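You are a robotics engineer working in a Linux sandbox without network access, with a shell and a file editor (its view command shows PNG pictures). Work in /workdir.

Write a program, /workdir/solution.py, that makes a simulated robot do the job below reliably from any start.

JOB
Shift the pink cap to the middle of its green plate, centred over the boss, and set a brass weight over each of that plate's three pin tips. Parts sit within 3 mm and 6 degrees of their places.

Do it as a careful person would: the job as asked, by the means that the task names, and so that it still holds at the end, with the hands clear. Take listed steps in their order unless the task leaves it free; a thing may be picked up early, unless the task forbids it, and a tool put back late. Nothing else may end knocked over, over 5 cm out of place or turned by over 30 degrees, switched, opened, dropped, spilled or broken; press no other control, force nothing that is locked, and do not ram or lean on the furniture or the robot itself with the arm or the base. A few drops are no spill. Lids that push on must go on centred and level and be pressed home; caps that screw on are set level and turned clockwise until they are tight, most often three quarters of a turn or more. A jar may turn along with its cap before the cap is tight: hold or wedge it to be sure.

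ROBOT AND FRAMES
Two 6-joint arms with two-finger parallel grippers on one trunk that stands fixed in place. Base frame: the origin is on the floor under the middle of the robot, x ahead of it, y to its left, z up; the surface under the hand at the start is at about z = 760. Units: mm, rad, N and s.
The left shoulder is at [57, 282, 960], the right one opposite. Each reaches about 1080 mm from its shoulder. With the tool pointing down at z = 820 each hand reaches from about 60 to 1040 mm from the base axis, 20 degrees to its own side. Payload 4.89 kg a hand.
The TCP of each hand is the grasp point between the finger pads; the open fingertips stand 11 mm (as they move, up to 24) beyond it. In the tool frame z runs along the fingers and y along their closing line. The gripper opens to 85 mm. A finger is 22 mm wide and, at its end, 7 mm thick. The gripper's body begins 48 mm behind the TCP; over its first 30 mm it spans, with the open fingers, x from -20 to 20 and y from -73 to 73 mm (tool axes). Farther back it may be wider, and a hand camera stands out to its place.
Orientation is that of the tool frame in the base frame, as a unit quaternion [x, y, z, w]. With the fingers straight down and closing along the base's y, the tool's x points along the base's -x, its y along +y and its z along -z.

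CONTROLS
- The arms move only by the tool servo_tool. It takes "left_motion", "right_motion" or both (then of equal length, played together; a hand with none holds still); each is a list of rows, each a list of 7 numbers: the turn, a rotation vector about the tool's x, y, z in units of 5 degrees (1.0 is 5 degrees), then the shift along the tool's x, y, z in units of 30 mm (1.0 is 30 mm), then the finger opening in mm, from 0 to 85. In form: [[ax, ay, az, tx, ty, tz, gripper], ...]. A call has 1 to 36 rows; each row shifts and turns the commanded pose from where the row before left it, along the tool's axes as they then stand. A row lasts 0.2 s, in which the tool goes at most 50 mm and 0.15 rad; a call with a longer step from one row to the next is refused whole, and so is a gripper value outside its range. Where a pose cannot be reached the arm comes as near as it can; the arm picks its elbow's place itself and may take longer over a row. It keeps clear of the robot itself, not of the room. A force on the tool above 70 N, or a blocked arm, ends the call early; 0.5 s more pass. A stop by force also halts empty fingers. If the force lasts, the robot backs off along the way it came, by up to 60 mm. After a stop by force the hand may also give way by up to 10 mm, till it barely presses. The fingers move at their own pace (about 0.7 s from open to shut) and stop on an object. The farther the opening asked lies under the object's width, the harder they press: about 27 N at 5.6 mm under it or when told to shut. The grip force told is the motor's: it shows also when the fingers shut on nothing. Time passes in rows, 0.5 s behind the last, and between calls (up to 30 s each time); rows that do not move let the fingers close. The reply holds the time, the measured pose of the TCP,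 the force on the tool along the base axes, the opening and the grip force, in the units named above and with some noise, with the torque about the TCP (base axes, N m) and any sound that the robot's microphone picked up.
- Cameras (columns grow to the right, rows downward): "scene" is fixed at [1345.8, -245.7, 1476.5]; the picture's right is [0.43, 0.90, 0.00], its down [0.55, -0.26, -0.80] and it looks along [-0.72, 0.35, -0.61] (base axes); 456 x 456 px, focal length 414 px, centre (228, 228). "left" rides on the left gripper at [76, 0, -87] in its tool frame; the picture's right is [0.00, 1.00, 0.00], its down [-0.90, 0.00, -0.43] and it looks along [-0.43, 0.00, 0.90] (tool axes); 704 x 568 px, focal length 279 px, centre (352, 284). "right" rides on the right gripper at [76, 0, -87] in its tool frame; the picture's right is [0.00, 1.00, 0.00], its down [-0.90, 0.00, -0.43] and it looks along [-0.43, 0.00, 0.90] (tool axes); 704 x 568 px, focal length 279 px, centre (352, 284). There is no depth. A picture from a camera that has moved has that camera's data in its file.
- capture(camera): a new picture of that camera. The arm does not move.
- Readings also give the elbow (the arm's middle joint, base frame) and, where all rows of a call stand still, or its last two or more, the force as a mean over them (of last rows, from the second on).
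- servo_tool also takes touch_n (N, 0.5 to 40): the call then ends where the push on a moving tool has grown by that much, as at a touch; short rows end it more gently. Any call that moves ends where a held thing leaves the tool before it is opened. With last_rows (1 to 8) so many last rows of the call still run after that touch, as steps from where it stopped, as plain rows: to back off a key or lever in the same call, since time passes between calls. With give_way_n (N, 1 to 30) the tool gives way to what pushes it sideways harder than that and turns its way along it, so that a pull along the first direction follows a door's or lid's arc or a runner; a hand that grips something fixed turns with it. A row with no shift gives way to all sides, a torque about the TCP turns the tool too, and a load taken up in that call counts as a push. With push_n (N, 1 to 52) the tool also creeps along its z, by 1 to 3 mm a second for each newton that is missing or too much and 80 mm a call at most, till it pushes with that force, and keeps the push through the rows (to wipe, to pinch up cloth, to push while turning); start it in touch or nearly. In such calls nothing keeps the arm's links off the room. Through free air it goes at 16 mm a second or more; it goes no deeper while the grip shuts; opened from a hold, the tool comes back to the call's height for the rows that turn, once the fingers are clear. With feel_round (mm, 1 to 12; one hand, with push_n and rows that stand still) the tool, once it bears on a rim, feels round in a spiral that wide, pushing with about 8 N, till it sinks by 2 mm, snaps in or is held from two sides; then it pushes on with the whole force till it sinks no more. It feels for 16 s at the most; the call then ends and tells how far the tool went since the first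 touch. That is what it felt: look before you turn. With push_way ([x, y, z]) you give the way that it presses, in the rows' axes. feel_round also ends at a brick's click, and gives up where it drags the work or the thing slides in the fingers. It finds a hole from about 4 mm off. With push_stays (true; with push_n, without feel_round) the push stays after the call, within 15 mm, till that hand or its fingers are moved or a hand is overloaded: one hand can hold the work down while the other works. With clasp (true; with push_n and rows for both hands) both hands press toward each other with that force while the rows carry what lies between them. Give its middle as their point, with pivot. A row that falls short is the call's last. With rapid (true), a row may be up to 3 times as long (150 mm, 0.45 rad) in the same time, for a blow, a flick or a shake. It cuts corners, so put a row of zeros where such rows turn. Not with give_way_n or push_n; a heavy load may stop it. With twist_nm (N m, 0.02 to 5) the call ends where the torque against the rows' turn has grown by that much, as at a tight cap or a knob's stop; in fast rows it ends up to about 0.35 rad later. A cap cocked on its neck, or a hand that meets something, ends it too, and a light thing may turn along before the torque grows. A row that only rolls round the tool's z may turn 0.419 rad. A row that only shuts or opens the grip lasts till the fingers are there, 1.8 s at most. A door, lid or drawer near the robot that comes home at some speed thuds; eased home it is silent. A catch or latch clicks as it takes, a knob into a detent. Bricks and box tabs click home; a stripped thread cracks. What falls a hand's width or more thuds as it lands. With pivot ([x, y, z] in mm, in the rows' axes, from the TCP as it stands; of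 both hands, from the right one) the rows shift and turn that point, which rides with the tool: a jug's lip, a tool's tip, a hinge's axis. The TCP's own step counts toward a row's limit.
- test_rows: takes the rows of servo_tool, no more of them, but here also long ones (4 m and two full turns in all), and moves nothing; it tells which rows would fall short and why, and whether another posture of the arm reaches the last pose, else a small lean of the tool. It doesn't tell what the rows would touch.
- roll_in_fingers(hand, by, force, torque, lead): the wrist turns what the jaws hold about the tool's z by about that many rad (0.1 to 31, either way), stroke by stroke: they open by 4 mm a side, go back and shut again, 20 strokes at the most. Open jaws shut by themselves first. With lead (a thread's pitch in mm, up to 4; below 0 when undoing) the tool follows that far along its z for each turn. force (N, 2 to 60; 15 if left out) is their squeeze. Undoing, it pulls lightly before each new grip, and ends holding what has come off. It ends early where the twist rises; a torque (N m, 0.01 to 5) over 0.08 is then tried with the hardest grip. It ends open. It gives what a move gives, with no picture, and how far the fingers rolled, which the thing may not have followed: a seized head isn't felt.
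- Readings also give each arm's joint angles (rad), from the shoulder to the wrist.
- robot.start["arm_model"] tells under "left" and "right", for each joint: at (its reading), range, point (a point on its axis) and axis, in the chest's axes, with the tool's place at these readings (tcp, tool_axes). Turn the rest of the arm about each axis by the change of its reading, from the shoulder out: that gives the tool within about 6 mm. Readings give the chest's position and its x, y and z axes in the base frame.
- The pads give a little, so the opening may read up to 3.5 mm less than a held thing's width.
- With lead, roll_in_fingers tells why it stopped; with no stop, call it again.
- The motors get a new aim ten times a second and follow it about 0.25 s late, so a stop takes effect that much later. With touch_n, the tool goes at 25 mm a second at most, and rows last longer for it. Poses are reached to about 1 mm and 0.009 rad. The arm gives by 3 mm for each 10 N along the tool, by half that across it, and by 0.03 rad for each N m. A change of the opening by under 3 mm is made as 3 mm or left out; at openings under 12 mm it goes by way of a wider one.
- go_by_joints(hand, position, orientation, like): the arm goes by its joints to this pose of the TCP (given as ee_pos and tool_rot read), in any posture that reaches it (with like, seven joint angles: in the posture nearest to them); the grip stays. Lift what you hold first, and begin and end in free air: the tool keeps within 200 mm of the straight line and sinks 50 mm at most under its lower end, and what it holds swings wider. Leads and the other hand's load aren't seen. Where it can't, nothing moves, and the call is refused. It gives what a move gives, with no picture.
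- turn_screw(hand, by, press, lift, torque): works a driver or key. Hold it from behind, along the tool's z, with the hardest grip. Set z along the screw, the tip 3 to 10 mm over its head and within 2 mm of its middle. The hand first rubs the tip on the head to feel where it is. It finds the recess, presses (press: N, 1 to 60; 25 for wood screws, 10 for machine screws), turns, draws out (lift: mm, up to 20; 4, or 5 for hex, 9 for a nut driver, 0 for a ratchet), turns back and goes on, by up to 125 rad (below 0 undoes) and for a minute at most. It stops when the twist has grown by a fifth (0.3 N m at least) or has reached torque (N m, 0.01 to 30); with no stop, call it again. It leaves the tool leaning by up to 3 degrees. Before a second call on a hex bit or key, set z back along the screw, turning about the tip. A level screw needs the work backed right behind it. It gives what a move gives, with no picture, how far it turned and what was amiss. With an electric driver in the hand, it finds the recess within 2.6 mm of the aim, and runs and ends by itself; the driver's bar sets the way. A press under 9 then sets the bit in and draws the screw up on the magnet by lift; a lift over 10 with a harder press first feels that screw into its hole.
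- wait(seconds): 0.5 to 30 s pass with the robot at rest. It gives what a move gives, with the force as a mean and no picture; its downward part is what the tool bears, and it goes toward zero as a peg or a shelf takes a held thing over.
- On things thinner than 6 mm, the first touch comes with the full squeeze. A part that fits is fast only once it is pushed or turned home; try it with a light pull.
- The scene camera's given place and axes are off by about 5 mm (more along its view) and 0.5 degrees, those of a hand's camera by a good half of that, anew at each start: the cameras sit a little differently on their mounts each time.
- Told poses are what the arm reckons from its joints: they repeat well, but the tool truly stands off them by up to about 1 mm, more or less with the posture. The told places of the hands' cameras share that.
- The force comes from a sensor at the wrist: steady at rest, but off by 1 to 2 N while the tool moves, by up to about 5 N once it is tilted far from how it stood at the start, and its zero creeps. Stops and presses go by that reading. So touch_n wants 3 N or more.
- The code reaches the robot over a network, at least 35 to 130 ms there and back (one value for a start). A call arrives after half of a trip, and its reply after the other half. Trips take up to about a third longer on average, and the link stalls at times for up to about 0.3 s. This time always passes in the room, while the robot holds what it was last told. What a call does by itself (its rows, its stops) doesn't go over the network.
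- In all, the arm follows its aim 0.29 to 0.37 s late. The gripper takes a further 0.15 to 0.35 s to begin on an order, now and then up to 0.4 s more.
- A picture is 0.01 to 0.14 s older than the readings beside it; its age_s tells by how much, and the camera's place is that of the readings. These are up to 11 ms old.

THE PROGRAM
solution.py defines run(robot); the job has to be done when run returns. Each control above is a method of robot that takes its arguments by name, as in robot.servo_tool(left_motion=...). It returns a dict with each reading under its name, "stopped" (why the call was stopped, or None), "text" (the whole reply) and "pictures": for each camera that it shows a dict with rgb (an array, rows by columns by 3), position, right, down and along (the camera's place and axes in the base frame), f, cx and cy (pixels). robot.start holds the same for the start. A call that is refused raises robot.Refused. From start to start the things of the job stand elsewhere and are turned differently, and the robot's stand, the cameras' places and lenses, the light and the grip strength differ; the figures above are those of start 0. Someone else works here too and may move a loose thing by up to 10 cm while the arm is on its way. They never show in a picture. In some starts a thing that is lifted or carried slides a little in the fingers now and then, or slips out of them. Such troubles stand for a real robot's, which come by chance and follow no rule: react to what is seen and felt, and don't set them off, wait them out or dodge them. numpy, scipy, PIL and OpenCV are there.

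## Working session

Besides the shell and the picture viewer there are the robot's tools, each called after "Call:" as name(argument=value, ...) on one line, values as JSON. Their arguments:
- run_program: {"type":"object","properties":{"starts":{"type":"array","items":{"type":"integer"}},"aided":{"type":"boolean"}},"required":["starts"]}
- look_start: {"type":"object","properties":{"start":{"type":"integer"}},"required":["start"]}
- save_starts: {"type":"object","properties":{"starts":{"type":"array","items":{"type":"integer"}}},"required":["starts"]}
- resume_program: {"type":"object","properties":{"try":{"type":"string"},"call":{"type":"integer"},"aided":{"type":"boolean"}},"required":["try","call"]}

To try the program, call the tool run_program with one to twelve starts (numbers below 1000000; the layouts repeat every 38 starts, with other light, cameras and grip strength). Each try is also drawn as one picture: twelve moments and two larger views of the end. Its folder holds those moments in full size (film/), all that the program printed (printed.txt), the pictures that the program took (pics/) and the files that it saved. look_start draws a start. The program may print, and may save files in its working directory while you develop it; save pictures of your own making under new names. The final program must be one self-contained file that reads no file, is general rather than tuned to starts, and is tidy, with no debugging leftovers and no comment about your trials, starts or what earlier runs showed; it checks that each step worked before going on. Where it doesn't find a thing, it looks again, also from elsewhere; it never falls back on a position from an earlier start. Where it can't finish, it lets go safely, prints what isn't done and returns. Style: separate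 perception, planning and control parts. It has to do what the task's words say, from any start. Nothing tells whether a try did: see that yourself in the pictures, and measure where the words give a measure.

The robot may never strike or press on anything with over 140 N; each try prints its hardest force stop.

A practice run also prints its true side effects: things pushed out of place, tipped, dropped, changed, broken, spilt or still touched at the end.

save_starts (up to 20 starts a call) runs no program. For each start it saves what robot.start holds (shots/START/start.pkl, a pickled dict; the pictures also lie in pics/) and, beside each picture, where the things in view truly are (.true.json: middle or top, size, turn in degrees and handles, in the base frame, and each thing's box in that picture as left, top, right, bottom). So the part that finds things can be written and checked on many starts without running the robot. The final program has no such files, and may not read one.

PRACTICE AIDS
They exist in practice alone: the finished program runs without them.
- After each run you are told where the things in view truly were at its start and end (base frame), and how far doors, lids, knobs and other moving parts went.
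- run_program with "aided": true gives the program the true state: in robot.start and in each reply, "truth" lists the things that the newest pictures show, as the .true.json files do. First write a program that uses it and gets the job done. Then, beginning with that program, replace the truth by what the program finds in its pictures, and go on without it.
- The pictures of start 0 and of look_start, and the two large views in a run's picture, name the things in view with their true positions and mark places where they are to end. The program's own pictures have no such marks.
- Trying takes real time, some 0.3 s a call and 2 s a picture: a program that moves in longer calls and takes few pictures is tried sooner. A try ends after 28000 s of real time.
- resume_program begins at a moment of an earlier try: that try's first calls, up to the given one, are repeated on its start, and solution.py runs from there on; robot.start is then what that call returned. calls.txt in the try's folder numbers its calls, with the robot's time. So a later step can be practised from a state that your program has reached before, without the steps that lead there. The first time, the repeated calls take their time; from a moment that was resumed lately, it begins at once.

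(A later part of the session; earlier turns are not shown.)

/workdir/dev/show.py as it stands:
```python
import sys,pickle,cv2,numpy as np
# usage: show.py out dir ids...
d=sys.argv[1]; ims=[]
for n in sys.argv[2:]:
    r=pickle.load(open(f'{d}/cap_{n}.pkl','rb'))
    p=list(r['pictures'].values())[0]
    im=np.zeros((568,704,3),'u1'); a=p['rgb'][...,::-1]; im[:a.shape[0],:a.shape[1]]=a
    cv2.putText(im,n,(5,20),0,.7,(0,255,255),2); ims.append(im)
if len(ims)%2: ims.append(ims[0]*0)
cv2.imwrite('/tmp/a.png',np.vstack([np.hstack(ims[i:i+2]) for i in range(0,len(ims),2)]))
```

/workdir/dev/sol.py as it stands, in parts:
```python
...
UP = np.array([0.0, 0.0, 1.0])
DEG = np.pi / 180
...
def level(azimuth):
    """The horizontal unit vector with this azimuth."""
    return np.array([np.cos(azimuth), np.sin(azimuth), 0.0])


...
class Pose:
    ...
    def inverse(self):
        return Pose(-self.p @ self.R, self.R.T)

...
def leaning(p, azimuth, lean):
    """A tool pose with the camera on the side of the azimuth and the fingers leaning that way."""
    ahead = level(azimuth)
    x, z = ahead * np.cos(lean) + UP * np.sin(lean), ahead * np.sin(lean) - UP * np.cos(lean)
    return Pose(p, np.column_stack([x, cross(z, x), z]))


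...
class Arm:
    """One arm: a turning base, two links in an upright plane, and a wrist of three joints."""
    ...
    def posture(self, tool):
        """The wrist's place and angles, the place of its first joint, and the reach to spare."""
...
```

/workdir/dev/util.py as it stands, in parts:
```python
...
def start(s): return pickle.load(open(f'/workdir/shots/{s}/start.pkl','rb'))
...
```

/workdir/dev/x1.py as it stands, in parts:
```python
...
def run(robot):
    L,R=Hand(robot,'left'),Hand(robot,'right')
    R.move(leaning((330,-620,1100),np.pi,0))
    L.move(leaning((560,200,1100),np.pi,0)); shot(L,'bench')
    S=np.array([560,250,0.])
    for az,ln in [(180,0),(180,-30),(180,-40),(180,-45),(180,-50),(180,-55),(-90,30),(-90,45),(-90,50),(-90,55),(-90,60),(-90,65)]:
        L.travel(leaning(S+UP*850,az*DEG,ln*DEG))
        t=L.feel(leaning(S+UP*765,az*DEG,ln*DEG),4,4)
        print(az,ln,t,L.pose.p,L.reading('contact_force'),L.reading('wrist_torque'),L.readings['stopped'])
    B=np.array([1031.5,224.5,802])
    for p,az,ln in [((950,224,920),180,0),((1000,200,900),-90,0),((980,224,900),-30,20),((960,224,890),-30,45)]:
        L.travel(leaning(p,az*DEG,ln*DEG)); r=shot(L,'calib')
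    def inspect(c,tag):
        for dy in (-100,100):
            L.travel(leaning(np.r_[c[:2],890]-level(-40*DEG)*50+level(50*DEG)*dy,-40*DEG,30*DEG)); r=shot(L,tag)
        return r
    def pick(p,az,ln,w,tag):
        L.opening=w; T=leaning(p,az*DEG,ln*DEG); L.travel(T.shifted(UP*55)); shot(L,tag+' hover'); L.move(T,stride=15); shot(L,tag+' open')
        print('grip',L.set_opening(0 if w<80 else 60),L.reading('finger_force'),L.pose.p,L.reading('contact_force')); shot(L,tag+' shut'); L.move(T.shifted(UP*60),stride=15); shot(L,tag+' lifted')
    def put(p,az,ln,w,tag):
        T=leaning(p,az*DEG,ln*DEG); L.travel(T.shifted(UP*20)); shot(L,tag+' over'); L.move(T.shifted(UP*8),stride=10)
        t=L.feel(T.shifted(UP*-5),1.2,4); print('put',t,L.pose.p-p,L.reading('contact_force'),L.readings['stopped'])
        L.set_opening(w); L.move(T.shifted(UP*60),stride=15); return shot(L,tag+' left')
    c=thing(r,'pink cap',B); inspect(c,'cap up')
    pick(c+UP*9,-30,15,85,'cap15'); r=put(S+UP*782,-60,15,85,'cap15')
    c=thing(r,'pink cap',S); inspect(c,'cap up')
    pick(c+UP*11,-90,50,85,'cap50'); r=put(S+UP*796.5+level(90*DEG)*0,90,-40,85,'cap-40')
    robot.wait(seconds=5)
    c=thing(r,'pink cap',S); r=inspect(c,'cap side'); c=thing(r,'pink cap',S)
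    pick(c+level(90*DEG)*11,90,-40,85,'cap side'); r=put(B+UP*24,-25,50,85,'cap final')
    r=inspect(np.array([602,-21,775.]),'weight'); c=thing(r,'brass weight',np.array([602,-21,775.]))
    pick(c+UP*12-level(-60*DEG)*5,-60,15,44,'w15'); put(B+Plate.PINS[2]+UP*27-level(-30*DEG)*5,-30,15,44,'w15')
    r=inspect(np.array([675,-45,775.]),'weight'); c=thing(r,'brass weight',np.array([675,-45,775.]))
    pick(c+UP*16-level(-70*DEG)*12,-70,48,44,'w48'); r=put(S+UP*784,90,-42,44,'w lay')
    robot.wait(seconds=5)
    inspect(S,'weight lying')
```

Call:
run_program(starts=[24], aided=true)

```text
start 24: the program crashed; ended at 108 s after 28 calls; force stops 0; side effects: none; picture: runs/006_start24/film.png
truly, at the start (base frame, mm): pink cap middle [910.0, 254.0, 816.0], turned 123.0 degrees; brass weight middle [675.0, -45.0, 775.0], turned 155.0 degrees; brass weight middle [614.0, -154.0, 775.0], turned 55.0 degrees; brass weight middle [602.0, -21.0, 775.0], turned -87.0 degrees; sponge middle [710.0, -320.0, 776.0]; ink pad middle [715.0, 395.0, 768.0], turned -90.0 degrees; hex key middle [700.0, 65.0, 762.0], turned -65.0 degrees; batch card middle [715.0, 235.0, 760.0], its own corners [[658.0, 165.0, 760.0], [762.0, 157.0, 760.0], [773.0, 305.0, 760.0], [668.0, 312.0, 760.0]], 100% lying open; blank left-hand green plate middle [923.0, -111.0, 767.0], turned -88.0 degrees; rubber stamp middle [735.0, 510.0, 799.0], turned -85.0 degrees; bench scale tare button middle [851.0, -446.0, 779.0], slid to -0.0 (shut 0.0, open 2.0); sample cup middle [760.0, -510.0, 793.0], turned -90.0 degrees; bench scale middle [950.0, -375.0, 769.0], turned -90.0 degrees
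truly, at the end (base frame, mm): pink cap middle [910.0, 254.0, 816.0], turned 123.0 degrees; brass weight middle [675.0, -45.0, 775.0], turned 155.0 degrees; brass weight middle [614.0, -154.0, 775.0], turned 55.0 degrees; brass weight middle [602.0, -21.0, 775.0], turned -87.0 degrees; glued left-hand green plate middle [1067.0, 226.0, 805.0], turned -90.0 degrees; short fixture drawer middle [1041.0, 355.0, 750.0], slid to 0.0 (shut 0.0, open 420.0); batch card middle [715.0, 235.0, 760.0], its own corners [[658.0, 165.0, 760.0], [762.0, 157.0, 760.0], [773.0, 305.0, 760.0], [668.0, 312.0, 760.0]], 100% lying open; ink pad middle [715.0, 395.0, 768.0], turned -90.0 degrees; hex key middle [700.0, 65.0, 762.0], turned -65.0 degrees; blank left-hand green plate middle [923.0, -111.0, 767.0], turned -88.0 degrees; rubber stamp middle [735.0, 510.0, 799.0], turned -85.0 degrees
truly, parts that move: bench scale tare button slides from 0 (shut) to 2 (open) mm: -0 at the start, -0 to -0 on the way, -0 at the end; short fixture drawer slides from 0 (shut) to 420 (open) mm: 0 at the start, 0 to 0 on the way, 0 at the end
orce on the tool changed by as much as was asked; the commanded pose now lies on the row's line, as far along as the tool got
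180 -55 True [559.9 250.1 781.9] [1.3, -2.8, 1.5] [0.24, 0.26, 0.36] stopped in row 20 (left hand): the force on the tool changed by as much as was asked; the commanded pose now lies on the row's line, as far along as the tool got
-90 30 True [559.1 249.6 775.2] [1.3, -0.1, 1.5] [0.09, 0.16, -0.09] stopped in row 22 (left hand): the force on the tool changed by as much as was asked; the commanded pose now lies on the row's line, as far along as the tool got
-90 45 True [559.9 250.  775.4] [1.8, -0.3, 2.2] [0.16, 0.15, -0.15] stopped in row 21 (left hand): the force on the tool changed by as much as was asked; the commanded pose now lies on the row's line, as far along as the tool got
-90 50 True [559.9 250.2 775.7] [1.5, -0.7, 2.1] [0.2, 0.13, -0.14] stopped in row 21 (left hand): the force on the tool changed by as much as was asked; the commanded pose now lies on the row's line, as far along as the tool got
-90 55 True [560.8 251.6 775.6] [1.8, -0.4, 2.4] [0.2, 0.14, -0.19] stopped in row 21 (left hand): the force on the tool changed by as much as was asked; the commanded pose now lies on the row's line, as far along as the tool got
-90 60 True [559.6 249.6 775.2] [2.0, -0.4, 2.1] [0.21, 0.1, -0.21] stopped in row 22 (left hand): the force on the tool changed by as much as was asked; the commanded pose now lies on the row's line, as far along as the tool got
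-90 65 True [559.7 250.4 775. ] [1.7, -0.4, 2.4] [0.27, 0.05, -0.19] stopped in row 22 (left hand): the force on the tool changed by as much as was asked; the commanded pose now lies on the row's line, as far along as the tool got
Traceback (most recent call last):
  File "solution.py", line 611, in run
    L.travel(leaning(p,az*DEG,ln*DEG)); r=shot(L,'calib')
    ~~~~~~~~^^^^^^^^^^^^^^^^^^^^^^^^^^
  File "solution.py", line 577, in travel
    self.move(*lifted(self.aim), *lifted(goal), goal)
    ~~~~~~~~~^^^^^^^^^^^^^^^^^^^^^^^^^^^^^^^^^^^^^^^^
  File "solution.py", line 570, in move
    raise Trouble(f"the {self.side} hand did not get where it was sent ({stopped or 'out of reach'})")
<run_path>.Trouble: the left hand did not get where it was sent (out of reach)
```

```bash
cd /workdir; cut -c1-100 runs/006_start24/printed.txt | head -9; tail -3 runs/006_start24/calls.txt | cut -c1-400; cd dev; python - <<'E'
from util import *
A=Arm(start(24),'left')
for p,az,ln in [((950,224,920),180,0),((1000,200,900),-90,0),((980,224,900),-30,20),((960,224,890),-30,45),((560,250,892),-90,65)]:
    print(A.posture(leaning(p,az*DEG,ln*DEG)))
E
```

```text
shot 1 bench [('pink cap', [910.0, 254.0, 816.0], 2, 123.0), ('brass weight', [675.0, -45.0, 775.0],
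180 0 True [560.5 249.4 770.7] [0.3, -0.1, 1.2] [0.04, 0.01, -0.01] stopped in row 22 (left hand): t
180 -30 True [559.8 250.4 774.7] [1.1, -1.8, 1.3] [0.21, 0.14, 0.17] stopped in row 22 (left hand): 
180 -40 True [560.5 249.5 775.2] [1.7, -2.5, 2.3] [0.22, 0.21, 0.28] stopped in row 21 (left hand): 
180 -45 True [560.5 250.2 775.1] [1.4, -2.6, 1.8] [0.27, 0.21, 0.26] stopped in row 22 (left hand): 
180 -50 True [559.1 250.8 775.1] [1.5, -3.0, 2.6] [0.27, 0.27, 0.35] stopped in row 21 (left hand): 
180 -55 True [559.9 250.1 781.9] [1.3, -2.8, 1.5] [0.24, 0.26, 0.36] stopped in row 20 (left hand): 
-90 30 True [559.1 249.6 775.2] [1.3, -0.1, 1.5] [0.09, 0.16, -0.09] stopped in row 22 (left hand): 
-90 45 True [559.9 250.  775.4] [1.8, -0.3, 2.2] [0.16, 0.15, -0.15] stopped in row 21 (left hand): 
26 97.0 s servo_tool
27 101.9 s servo_tool
28 107.9 s servo_tool
Posture(wrist=array([ 950.  ,  224.  , 1162.12]), angles=array([-0.  ,  1.57, -0.07]), joint=array([ 850.21,  230.93, 1162.12]), slack=-9.68292305051591)
Posture(wrist=array([1000.  ,  200.  , 1142.12]), angles=array([ 0.  ,  1.57, -1.66]), joint=array([ 900.38,  209.07, 1142.12]), slack=-58.3795822915896)
Posture(wrist=array([ 908.29,  265.4 , 1127.52]), angles=array([ 0.31,  1.74, -2.67]), joint=array([ 813.03,  267.73, 1097.07]), slack=47.995687643952465)
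Posture(wrist=array([ 811.73,  309.6 , 1061.2 ]), angles=array([ 0.7 ,  1.95, -2.73]), joint=array([735.55, 307.21, 996.42]), slack=144.1683269937497)
Posture(wrist=array([560.  , 469.43, 994.32]), angles=array([-0.66,  2.58, -0.83]), joint=array([ 486.12,  440.93, 1055.45]), slack=400.67850188146537)
```

View /workdir/runs/006_start24/film.png

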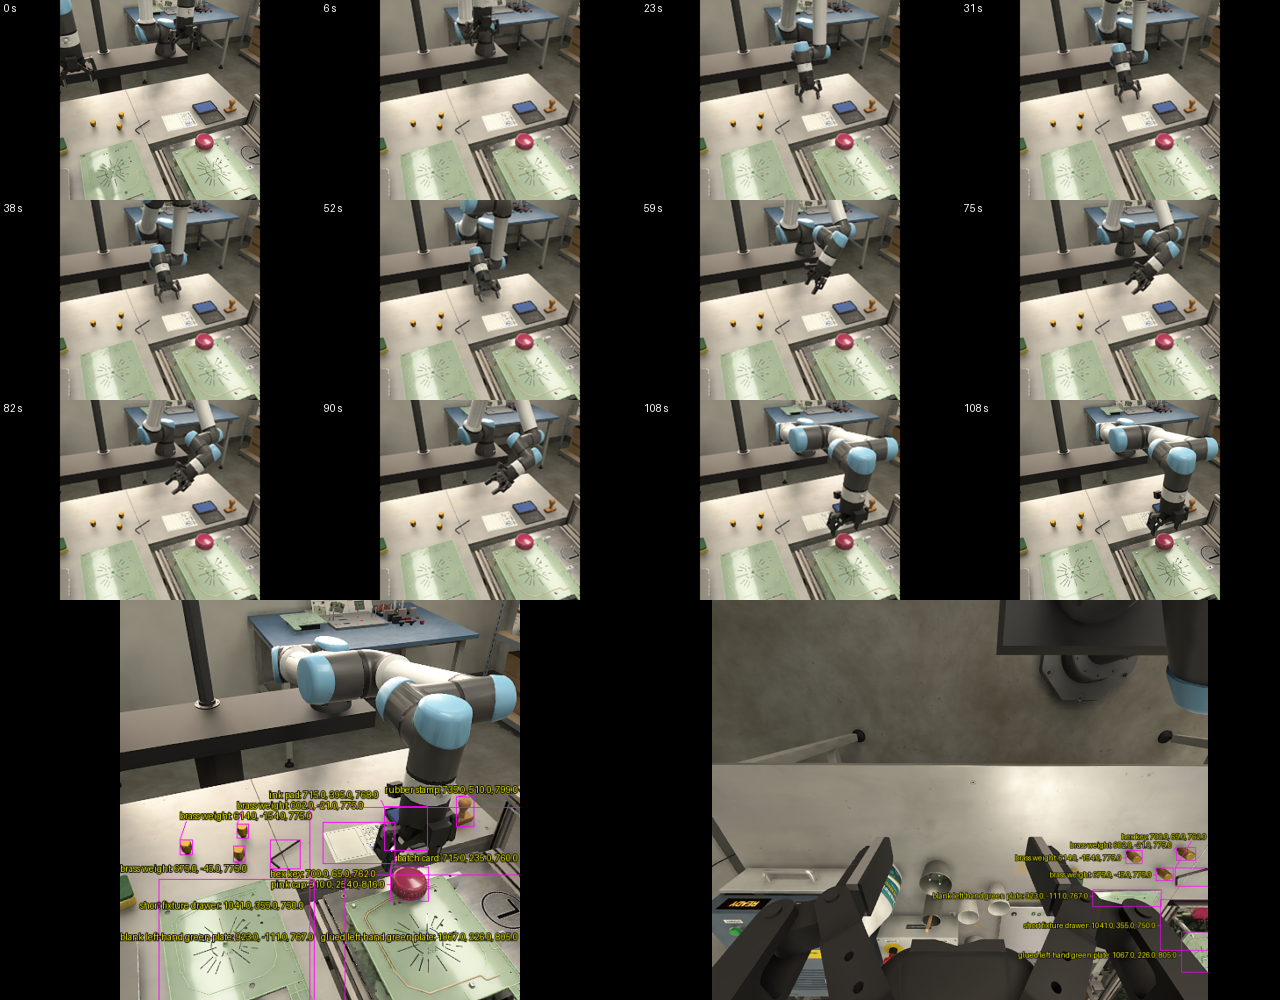

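```bash
cd /workdir; python - <<'E'
s=open('dev/x1.py').read()
a=s.index("    for az,ln in [(180,0)"); b=s.index("    B=np.array")
s=s[:a]+s[b:]
s=s.replace("[((950,224,920),180,0),((1000,200,900),-90,0),((980,224,900),-30,20),((960,224,890),-30,45)]","[((960,224,910),180,-10),((930,200,900),-90,10),((980,224,900),-30,20),((960,224,890),-30,45)]")
s=s.replace("pick(c+UP*11,-90,50,85,'cap50'); r=put(S+UP*796.5+level(90*DEG)*0,90,-40,85,'cap-40')","pick(c+UP*11,-90,45,85,'cap45'); r=put(S+UP*796.5+level(90*DEG)*0,90,-45,85,'cap-45')")
s=s.replace("pick(c+level(90*DEG)*11,90,-40,85,'cap side'); r=put(B+UP*24,-25,50,85,'cap final')","print(c); pick(c+level(-90*DEG)*11,90,45,85,'cap side'); r=put(S+UP*784,-90,-45,85,'cap final'); inspect(S,'cap inv')")
open('dev/x1.py','w').write(s)
E
cat dev/sol.py dev/x1.py > solution.py; cd dev; python - <<'E'
from util import *
T=leaning((0,0,11),-90*DEG,45*DEG); held=T.inverse()
T2=leaning((0,0,0),90*DEG,-45*DEG); c=T2@held; print(c.p,c.axis)
for az,ln in ((90,45),(-90,45),(90,-45),(-90,-45)):
    T3=leaning((0,0,0),az*DEG,ln*DEG); h=T3.inverse()@c; print(az,ln,T3.axis,h.axis,[(a,l,(leaning((0,0,0),a*DEG,l*DEG)@h).axis) for a,l in ((90,45),(90,-45))])
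E
```

```text
[ -0. -11.  -0.] [0. 1. 0.]
90 45 [ 0.    0.71 -0.71] [0.71 0.   0.71] [(90, 45, array([0., 1., 0.])), (90, -45, array([ 0.,  0., -1.]))]
-90 45 [ 0.   -0.71 -0.71] [-0.71 -0.   -0.71] [(90, 45, array([-0., -1.,  0.])), (90, -45, array([-0., -0.,  1.]))]
90 -45 [-0.   -0.71 -0.71] [ 0.71  0.   -0.71] [(90, 45, array([0., 0., 1.])), (90, -45, array([0., 1., 0.]))]
-90 -45 [-0.    0.71 -0.71] [-0.71 -0.    0.71] [(90, 45, array([-0., -0., -1.])), (90, -45, array([-0., -1.,  0.]))]
```

Call:
run_program(starts=[24], aided=true)

```text
start 24: the program ran to its end; ended at 210 s after 119 calls; force stops 0; side effects: pink cap is still touched; picture: runs/007_start24/film.png
truly, at the start (base frame, mm): pink cap middle [910.0, 254.0, 816.0], turned 123.0 degrees; brass weight middle [675.0, -45.0, 775.0], turned 155.0 degrees; brass weight middle [614.0, -154.0, 775.0], turned 55.0 degrees; brass weight middle [602.0, -21.0, 775.0], turned -87.0 degrees; sponge middle [710.0, -320.0, 776.0]; ink pad middle [715.0, 395.0, 768.0], turned -90.0 degrees; hex key middle [700.0, 65.0, 762.0], turned -65.0 degrees; batch card middle [715.0, 235.0, 760.0], its own corners [[658.0, 165.0, 760.0], [762.0, 157.0, 760.0], [773.0, 305.0, 760.0], [668.0, 312.0, 760.0]], 100% lying open; blank left-hand green plate middle [923.0, -111.0, 767.0], turned -88.0 degrees; rubber stamp middle [735.0, 510.0, 799.0], turned -85.0 degrees; bench scale tare button middle [851.0, -446.0, 779.0], slid to -0.0 (shut 0.0, open 2.0); sample cup middle [760.0, -510.0, 793.0], turned -90.0 degrees; bench scale middle [950.0, -375.0, 769.0], turned -90.0 degrees
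truly, at the end (base frame, mm): pink cap middle [601.0, 348.0, 883.0], turned 104.0 degrees; brass weight middle [593.0, 353.0, 869.0], turned -158.0 degrees; brass weight middle [614.0, -154.0, 775.0], turned 55.0 degrees; brass weight middle [917.0, 131.0, 817.0], turned -57.0 degrees; ink pad middle [715.0, 395.0, 768.0], turned -90.0 degrees; batch card middle [715.0, 235.0, 760.0], its own corners [[658.0, 165.0, 760.0], [762.0, 157.0, 760.0], [773.0, 305.0, 760.0], [668.0, 312.0, 760.0]], 100% lying open; rubber stamp middle [735.0, 510.0, 799.0], turned -85.0 degrees; hex key middle [700.0, 65.0, 762.0], turned -65.0 degrees
truly, parts that move: bench scale tare button slides from 0 (shut) to 2 (open) mm: -0 at the start, -0 to -0 on the way, -0 at the end; short fixture drawer slides from 0 (shut) to 420 (open) mm: 0 at the start, 0 to 0 on the way, 0 at the end
131.0, 817.0], 0, -57.0)]
shot 40 weight [('pink cap', [561.0, 249.0, 773.0], 180, -102.0), ('brass weight', [675.0, -45.0, 775.0], 0, 155.0), ('brass weight', [614.0, -154.0, 775.0], 0, 55.0), ('brass weight', [917.0, 131.0, 817.0], 0, -57.0)]
shot 41 weight [('pink cap', [561.0, 249.0, 773.0], 180, -102.0), ('brass weight', [675.0, -45.0, 775.0], 0, 155.0), ('brass weight', [614.0, -154.0, 775.0], 0, 55.0), ('brass weight', [917.0, 131.0, 817.0], 0, -57.0)]
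shot 42 w48 hover [('pink cap', [561.0, 249.0, 773.0], 180, -102.0), ('brass weight', [675.0, -45.0, 775.0], 0, 155.0), ('brass weight', [614.0, -154.0, 775.0], 0, 55.0), ('brass weight', [917.0, 131.0, 817.0], 0, -57.0)]
shot 43 w48 open [('pink cap', [561.0, 249.0, 773.0], 180, -102.0), ('brass weight', [675.0, -45.0, 775.0], 0, 155.0), ('brass weight', [614.0, -154.0, 775.0], 0, 55.0), ('brass weight', [917.0, 131.0, 817.0], 0, -57.0)]
grip 23.9 28.8 [670.1 -34.  792.2] [1.8, -1.2, 1.7]
shot 44 w48 shut [('pink cap', [561.0, 249.0, 773.0], 180, -102.0), ('brass weight', [675.0, -45.0, 775.0], 0, 155.0), ('brass weight', [614.0, -154.0, 775.0], 0, 55.0), ('brass weight', [917.0, 131.0, 817.0], 0, -57.0)]
shot 45 w48 lifted [('pink cap', [561.0, 249.0, 773.0], 180, -102.0), ('brass weight', [675.0, -44.0, 835.0], 0, 155.0), ('brass weight', [614.0, -154.0, 775.0], 0, 55.0), ('brass weight', [917.0, 131.0, 817.0], 0, -57.0)]
shot 46 w lay over [('pink cap', [561.0, 249.0, 773.0], 180, -102.0), ('brass weight', [559.0, 233.0, 793.0], 90, 0.0), ('brass weight', [614.0, -154.0, 775.0], 0, 55.0), ('brass weight', [917.0, 131.0, 817.0], 0, -57.0)]
put True [0.9 0.  8. ] [1.4, 0.1, 1.4] stopped in row 3 (left hand): the force on the tool changed by as much as was asked; the commanded pose now lies on the row's line, as far along as the tool got
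shot 47 w lay left [('pink cap', [560.0, 250.0, 824.0], 178, -102.0), ('brass weight', [559.0, 234.0, 829.0], 88, -1.0), ('brass weight', [614.0, -154.0, 775.0], 0, 55.0), ('brass weight', [917.0, 131.0, 817.0], 0, -57.0)]
shot 48 weight lying [('pink cap', [473.0, 194.0, 884.0], 106, 104.0), ('brass weight', [464.0, 200.0, 870.0], 17, -158.0), ('brass weight', [614.0, -154.0, 775.0], 0, 55.0), ('brass weight', [917.0, 131.0, 817.0], 0, -57.0)]
shot 49 weight lying [('pink cap', [601.0, 348.0, 883.0], 106, 104.0), ('brass weight', [593.0, 353.0, 869.0], 17, -158.0), ('brass weight', [614.0, -154.0, 775.0], 0, 55.0), ('brass weight', [917.0, 131.0, 817.0], 0, -57.0)]
```

```bash
cd /workdir; sed -e "s/('brass weight', \[6[17][45].0, -[0-9.]*, 775.0\], 0, [0-9.]*)//g" -e 's/stopped in row.*//' runs/007_start24/printed.txt | cut -c1-150 | head -62; python dev/show.py runs/007_start24 1 7 10 19 22 24 36 38
```

```text
shot 1 bench [('pink cap', [910.0, 254.0, 816.0], 2, 123.0), , , ('brass weight', [602.0, -21.0, 775.0], 0, -87.0)]
shot 2 calib [('pink cap', [910.0, 254.0, 816.0], 2, 123.0), , , ('brass weight', [602.0, -21.0, 775.0], 0, -87.0)]
shot 3 calib [('pink cap', [910.0, 254.0, 816.0], 2, 123.0), , , ('brass weight', [602.0, -21.0, 775.0], 0, -87.0)]
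shot 4 calib [('pink cap', [910.0, 254.0, 816.0], 2, 123.0), , , ('brass weight', [602.0, -21.0, 775.0], 0, -87.0)]
shot 5 calib [('pink cap', [910.0, 254.0, 816.0], 2, 123.0), , , ('brass weight', [602.0, -21.0, 775.0], 0, -87.0)]
shot 6 cap up [('pink cap', [910.0, 254.0, 816.0], 2, 123.0), , , ('brass weight', [602.0, -21.0, 775.0], 0, -87.0)]
shot 7 cap up [('pink cap', [910.0, 254.0, 816.0], 2, 123.0), , , ('brass weight', [602.0, -21.0, 775.0], 0, -87.0)]
shot 8 cap15 hover [('pink cap', [910.0, 254.0, 816.0], 2, 123.0), , , ('brass weight', [602.0, -21.0, 775.0], 0, -87.0)]
shot 9 cap15 open [('pink cap', [910.0, 254.0, 816.0], 2, 123.0), , , ('brass weight', [602.0, -21.0, 775.0], 0, -87.0)]
grip 71.6 28.5 [910.5 253.1 825.2] [0.0, -0.8, 1.2]
shot 10 cap15 shut [('pink cap', [910.0, 254.0, 816.0], 2, 123.0), , , ('brass weight', [602.0, -21.0, 775.0], 0, -87.0)]
shot 11 cap15 lifted [('pink cap', [910.0, 254.0, 876.0], 2, 123.0), , , ('brass weight', [602.0, -21.0, 775.0], 0, -87.0)]
shot 12 cap15 over [('pink cap', [560.0, 251.0, 793.0], 2, 94.0), , , ('brass weight', [602.0, -21.0, 775.0], 0, -87.0)]
put True [-0.4 -0.6  0.7] [0.7, -0.7, 0.4] 
shot 13 cap15 left [('pink cap', [560.0, 251.0, 773.0], 0, 94.0), , , ('brass weight', [602.0, -21.0, 775.0], 0, -87.0)]
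shot 14 cap up [('pink cap', [560.0, 251.0, 773.0], 0, 94.0), , , ('brass weight', [602.0, -21.0, 775.0], 0, -87.0)]
shot 15 cap up [('pink cap', [560.0, 251.0, 773.0], 0, 94.0), , , ('brass weight', [602.0, -21.0, 775.0], 0, -87.0)]
shot 16 cap45 hover [('pink cap', [560.0, 251.0, 773.0], 0, 94.0), , , ('brass weight', [602.0, -21.0, 775.0], 0, -87.0)]
shot 17 cap45 open [('pink cap', [560.0, 251.0, 773.0], 0, 94.0), , , ('brass weight', [602.0, -21.0, 775.0], 0, -87.0)]
grip 72.4 29.1 [560.4 251.2 784.1] [1.5, 0.0, 1.3]
shot 18 cap45 shut [('pink cap', [561.0, 251.0, 773.0], 0, 93.0), , , ('brass weight', [602.0, -21.0, 775.0], 0, -87.0)]
shot 19 cap45 lifted [('pink cap', [561.0, 250.0, 833.0], 0, 93.0), , , ('brass weight', [602.0, -21.0, 775.0], 0, -87.0)]
shot 20 cap-45 over [('pink cap', [561.0, 241.0, 816.0], 90, 4.0), , , ('brass weight', [602.0, -21.0, 775.0], 0, -87.0)]
put True [0.1 1.3 1.3] [1.2, 0.2, 1.8] 
shot 21 cap-45 left [('pink cap', [567.0, 241.0, 796.0], 90, 0.0), , , ('brass weight', [602.0, -21.0, 775.0], 0, -87.0)]
shot 22 cap side [('pink cap', [567.0, 241.0, 796.0], 90, 0.0), , , ('brass weight', [602.0, -21.0, 775.0], 0, -87.0)]
shot 23 cap side [('pink cap', [567.0, 241.0, 796.0], 90, 0.0), , , ('brass weight', [602.0, -21.0, 775.0], 0, -87.0)]
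[567. 241. 796.]
shot 24 cap side hover [('pink cap', [567.0, 241.0, 796.0], 90, 0.0), , , ('brass weight', [602.0, -21.0, 775.0], 0, -87.0)]
shot 25 cap side open [('pink cap', [567.0, 241.0, 796.0], 90, 0.0), , , ('brass weight', [602.0, -21.0, 775.0], 0, -87.0)]
grip 73.2 28.5 [566.9 230.3 795.5] [-1.0, 0.2, 1.0]
shot 26 cap side shut [('pink cap', [568.0, 241.0, 796.0], 90, 0.0), , , ('brass weight', [602.0, -21.0, 775.0], 0, -87.0)]
shot 27 cap side lifted [('pink cap', [567.0, 241.0, 856.0], 90, 0.0), , , ('brass weight', [602.0, -21.0, 775.0], 0, -87.0)]
shot 28 cap final over [('pink cap', [561.0, 249.0, 794.0], 180, -102.0), , , ('brass weight', [602.0, -21.0, 775.0], 0, -87.0)]
put True [-0.2  0.  -0.3] [-1.3, 0.3, 1.1] 
shot 29 cap final left [('pink cap', [561.0, 249.0, 773.0], 180, -102.0), , , ('brass weight', [602.0, -21.0, 775.0], 0, -87.0)]
shot 30 cap inv [('pink cap', [561.0, 249.0, 773.0], 180, -102.0), , , ('brass weight', [602.0, -21.0, 775.0], 0, -87.0)]
shot 31 cap inv [('pink cap', [561.0, 249.0, 773.0], 180, -102.0), , , ('brass weight', [602.0, -21.0, 775.0], 0, -87.0)]
shot 32 weight [('pink cap', [561.0, 249.0, 773.0], 180, -102.0), , , ('brass weight', [602.0, -21.0, 775.0], 0, -87.0)]
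shot 33 weight [('pink cap', [561.0, 249.0, 773.0], 180, -102.0), , , ('brass weight', [602.0, -21.0, 775.0], 0, -87.0)]
shot 34 w15 hover [('pink cap', [561.0, 249.0, 773.0], 180, -102.0), , , ('brass weight', [602.0, -21.0, 775.0], 0, -87.0)]
shot 35 w15 open [('pink cap', [561.0, 249.0, 773.0], 180, -102.0), , , ('brass weight', [602.0, -21.0, 775.0], 0, -87.0)]
grip 23.6 28.6 [598.4 -17.8 788. ] [1.1, -0.7, 0.6]
shot 36 w15 shut [('pink cap', [561.0, 249.0, 773.0], 180, -102.0), , , ('brass weight', [601.0, -21.0, 775.0], 0, -87.0)]
shot 37 w15 lifted [('pink cap', [561.0, 249.0, 773.0], 180, -102.0), , , ('brass weight', [601.0, -20.0, 835.0], 0, -87.0)]
shot 38 w15 over [('pink cap', [561.0, 249.0, 773.0], 180, -102.0), , , ('brass weight', [917.0, 132.0, 836.0], 0, -57.0)]
put True [ 0.33 -1.2   1.5 ] [0.9, -1.4, -0.8] 
shot 39 w15 left [('pink cap', [561.0, 249.0, 773.0], 180, -102.0), , , ('brass weight', [917.0, 131.0, 817.0], 0, -57.0)]
shot 40 weight [('pink cap', [561.0, 249.0, 773.0], 180, -102.0), , , ('brass weight', [917.0, 131.0, 817.0], 0, -57.0)]
shot 41 weight [('pink cap', [561.0, 249.0, 773.0], 180, -102.0), , , ('brass weight', [917.0, 131.0, 817.0], 0, -57.0)]
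shot 42 w48 hover [('pink cap', [561.0, 249.0, 773.0], 180, -102.0), , , ('brass weight', [917.0, 131.0, 817.0], 0, -57.0)]
shot 43 w48 open [('pink cap', [561.0, 249.0, 773.0], 180, -102.0), , , ('brass weight', [917.0, 131.0, 817.0], 0, -57.0)]
grip 23.9 28.8 [670.1 -34.  792.2] [1.8, -1.2, 1.7]
shot 44 w48 shut [('pink cap', [561.0, 249.0, 773.0], 180, -102.0), , , ('brass weight', [917.0, 131.0, 817.0], 0, -57.0)]
shot 45 w48 lifted [('pink cap', [561.0, 249.0, 773.0], 180, -102.0), ('brass weight', [675.0, -44.0, 835.0], 0, 155.0), , ('brass weight', [917.0, 13
shot 46 w lay over [('pink cap', [561.0, 249.0, 773.0], 180, -102.0), ('brass weight', [559.0, 233.0, 793.0], 90, 0.0), , ('brass weight', [917.0, 131
put True [0.9 0.  8. ] [1.4, 0.1, 1.4] 
shot 47 w lay left [('pink cap', [560.0, 250.0, 824.0], 178, -102.0), ('brass weight', [559.0, 234.0, 829.0], 88, -1.0), , ('brass weight', [917.0, 13
shot 48 weight lying [('pink cap', [473.0, 194.0, 884.0], 106, 104.0), ('brass weight', [464.0, 200.0, 870.0], 17, -158.0), , ('brass weight', [917.0,
shot 49 weight lying [('pink cap', [601.0, 348.0, 883.0], 106, 104.0), ('brass weight', [593.0, 353.0, 869.0], 17, -158.0), , ('brass weight', [917.0,
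```

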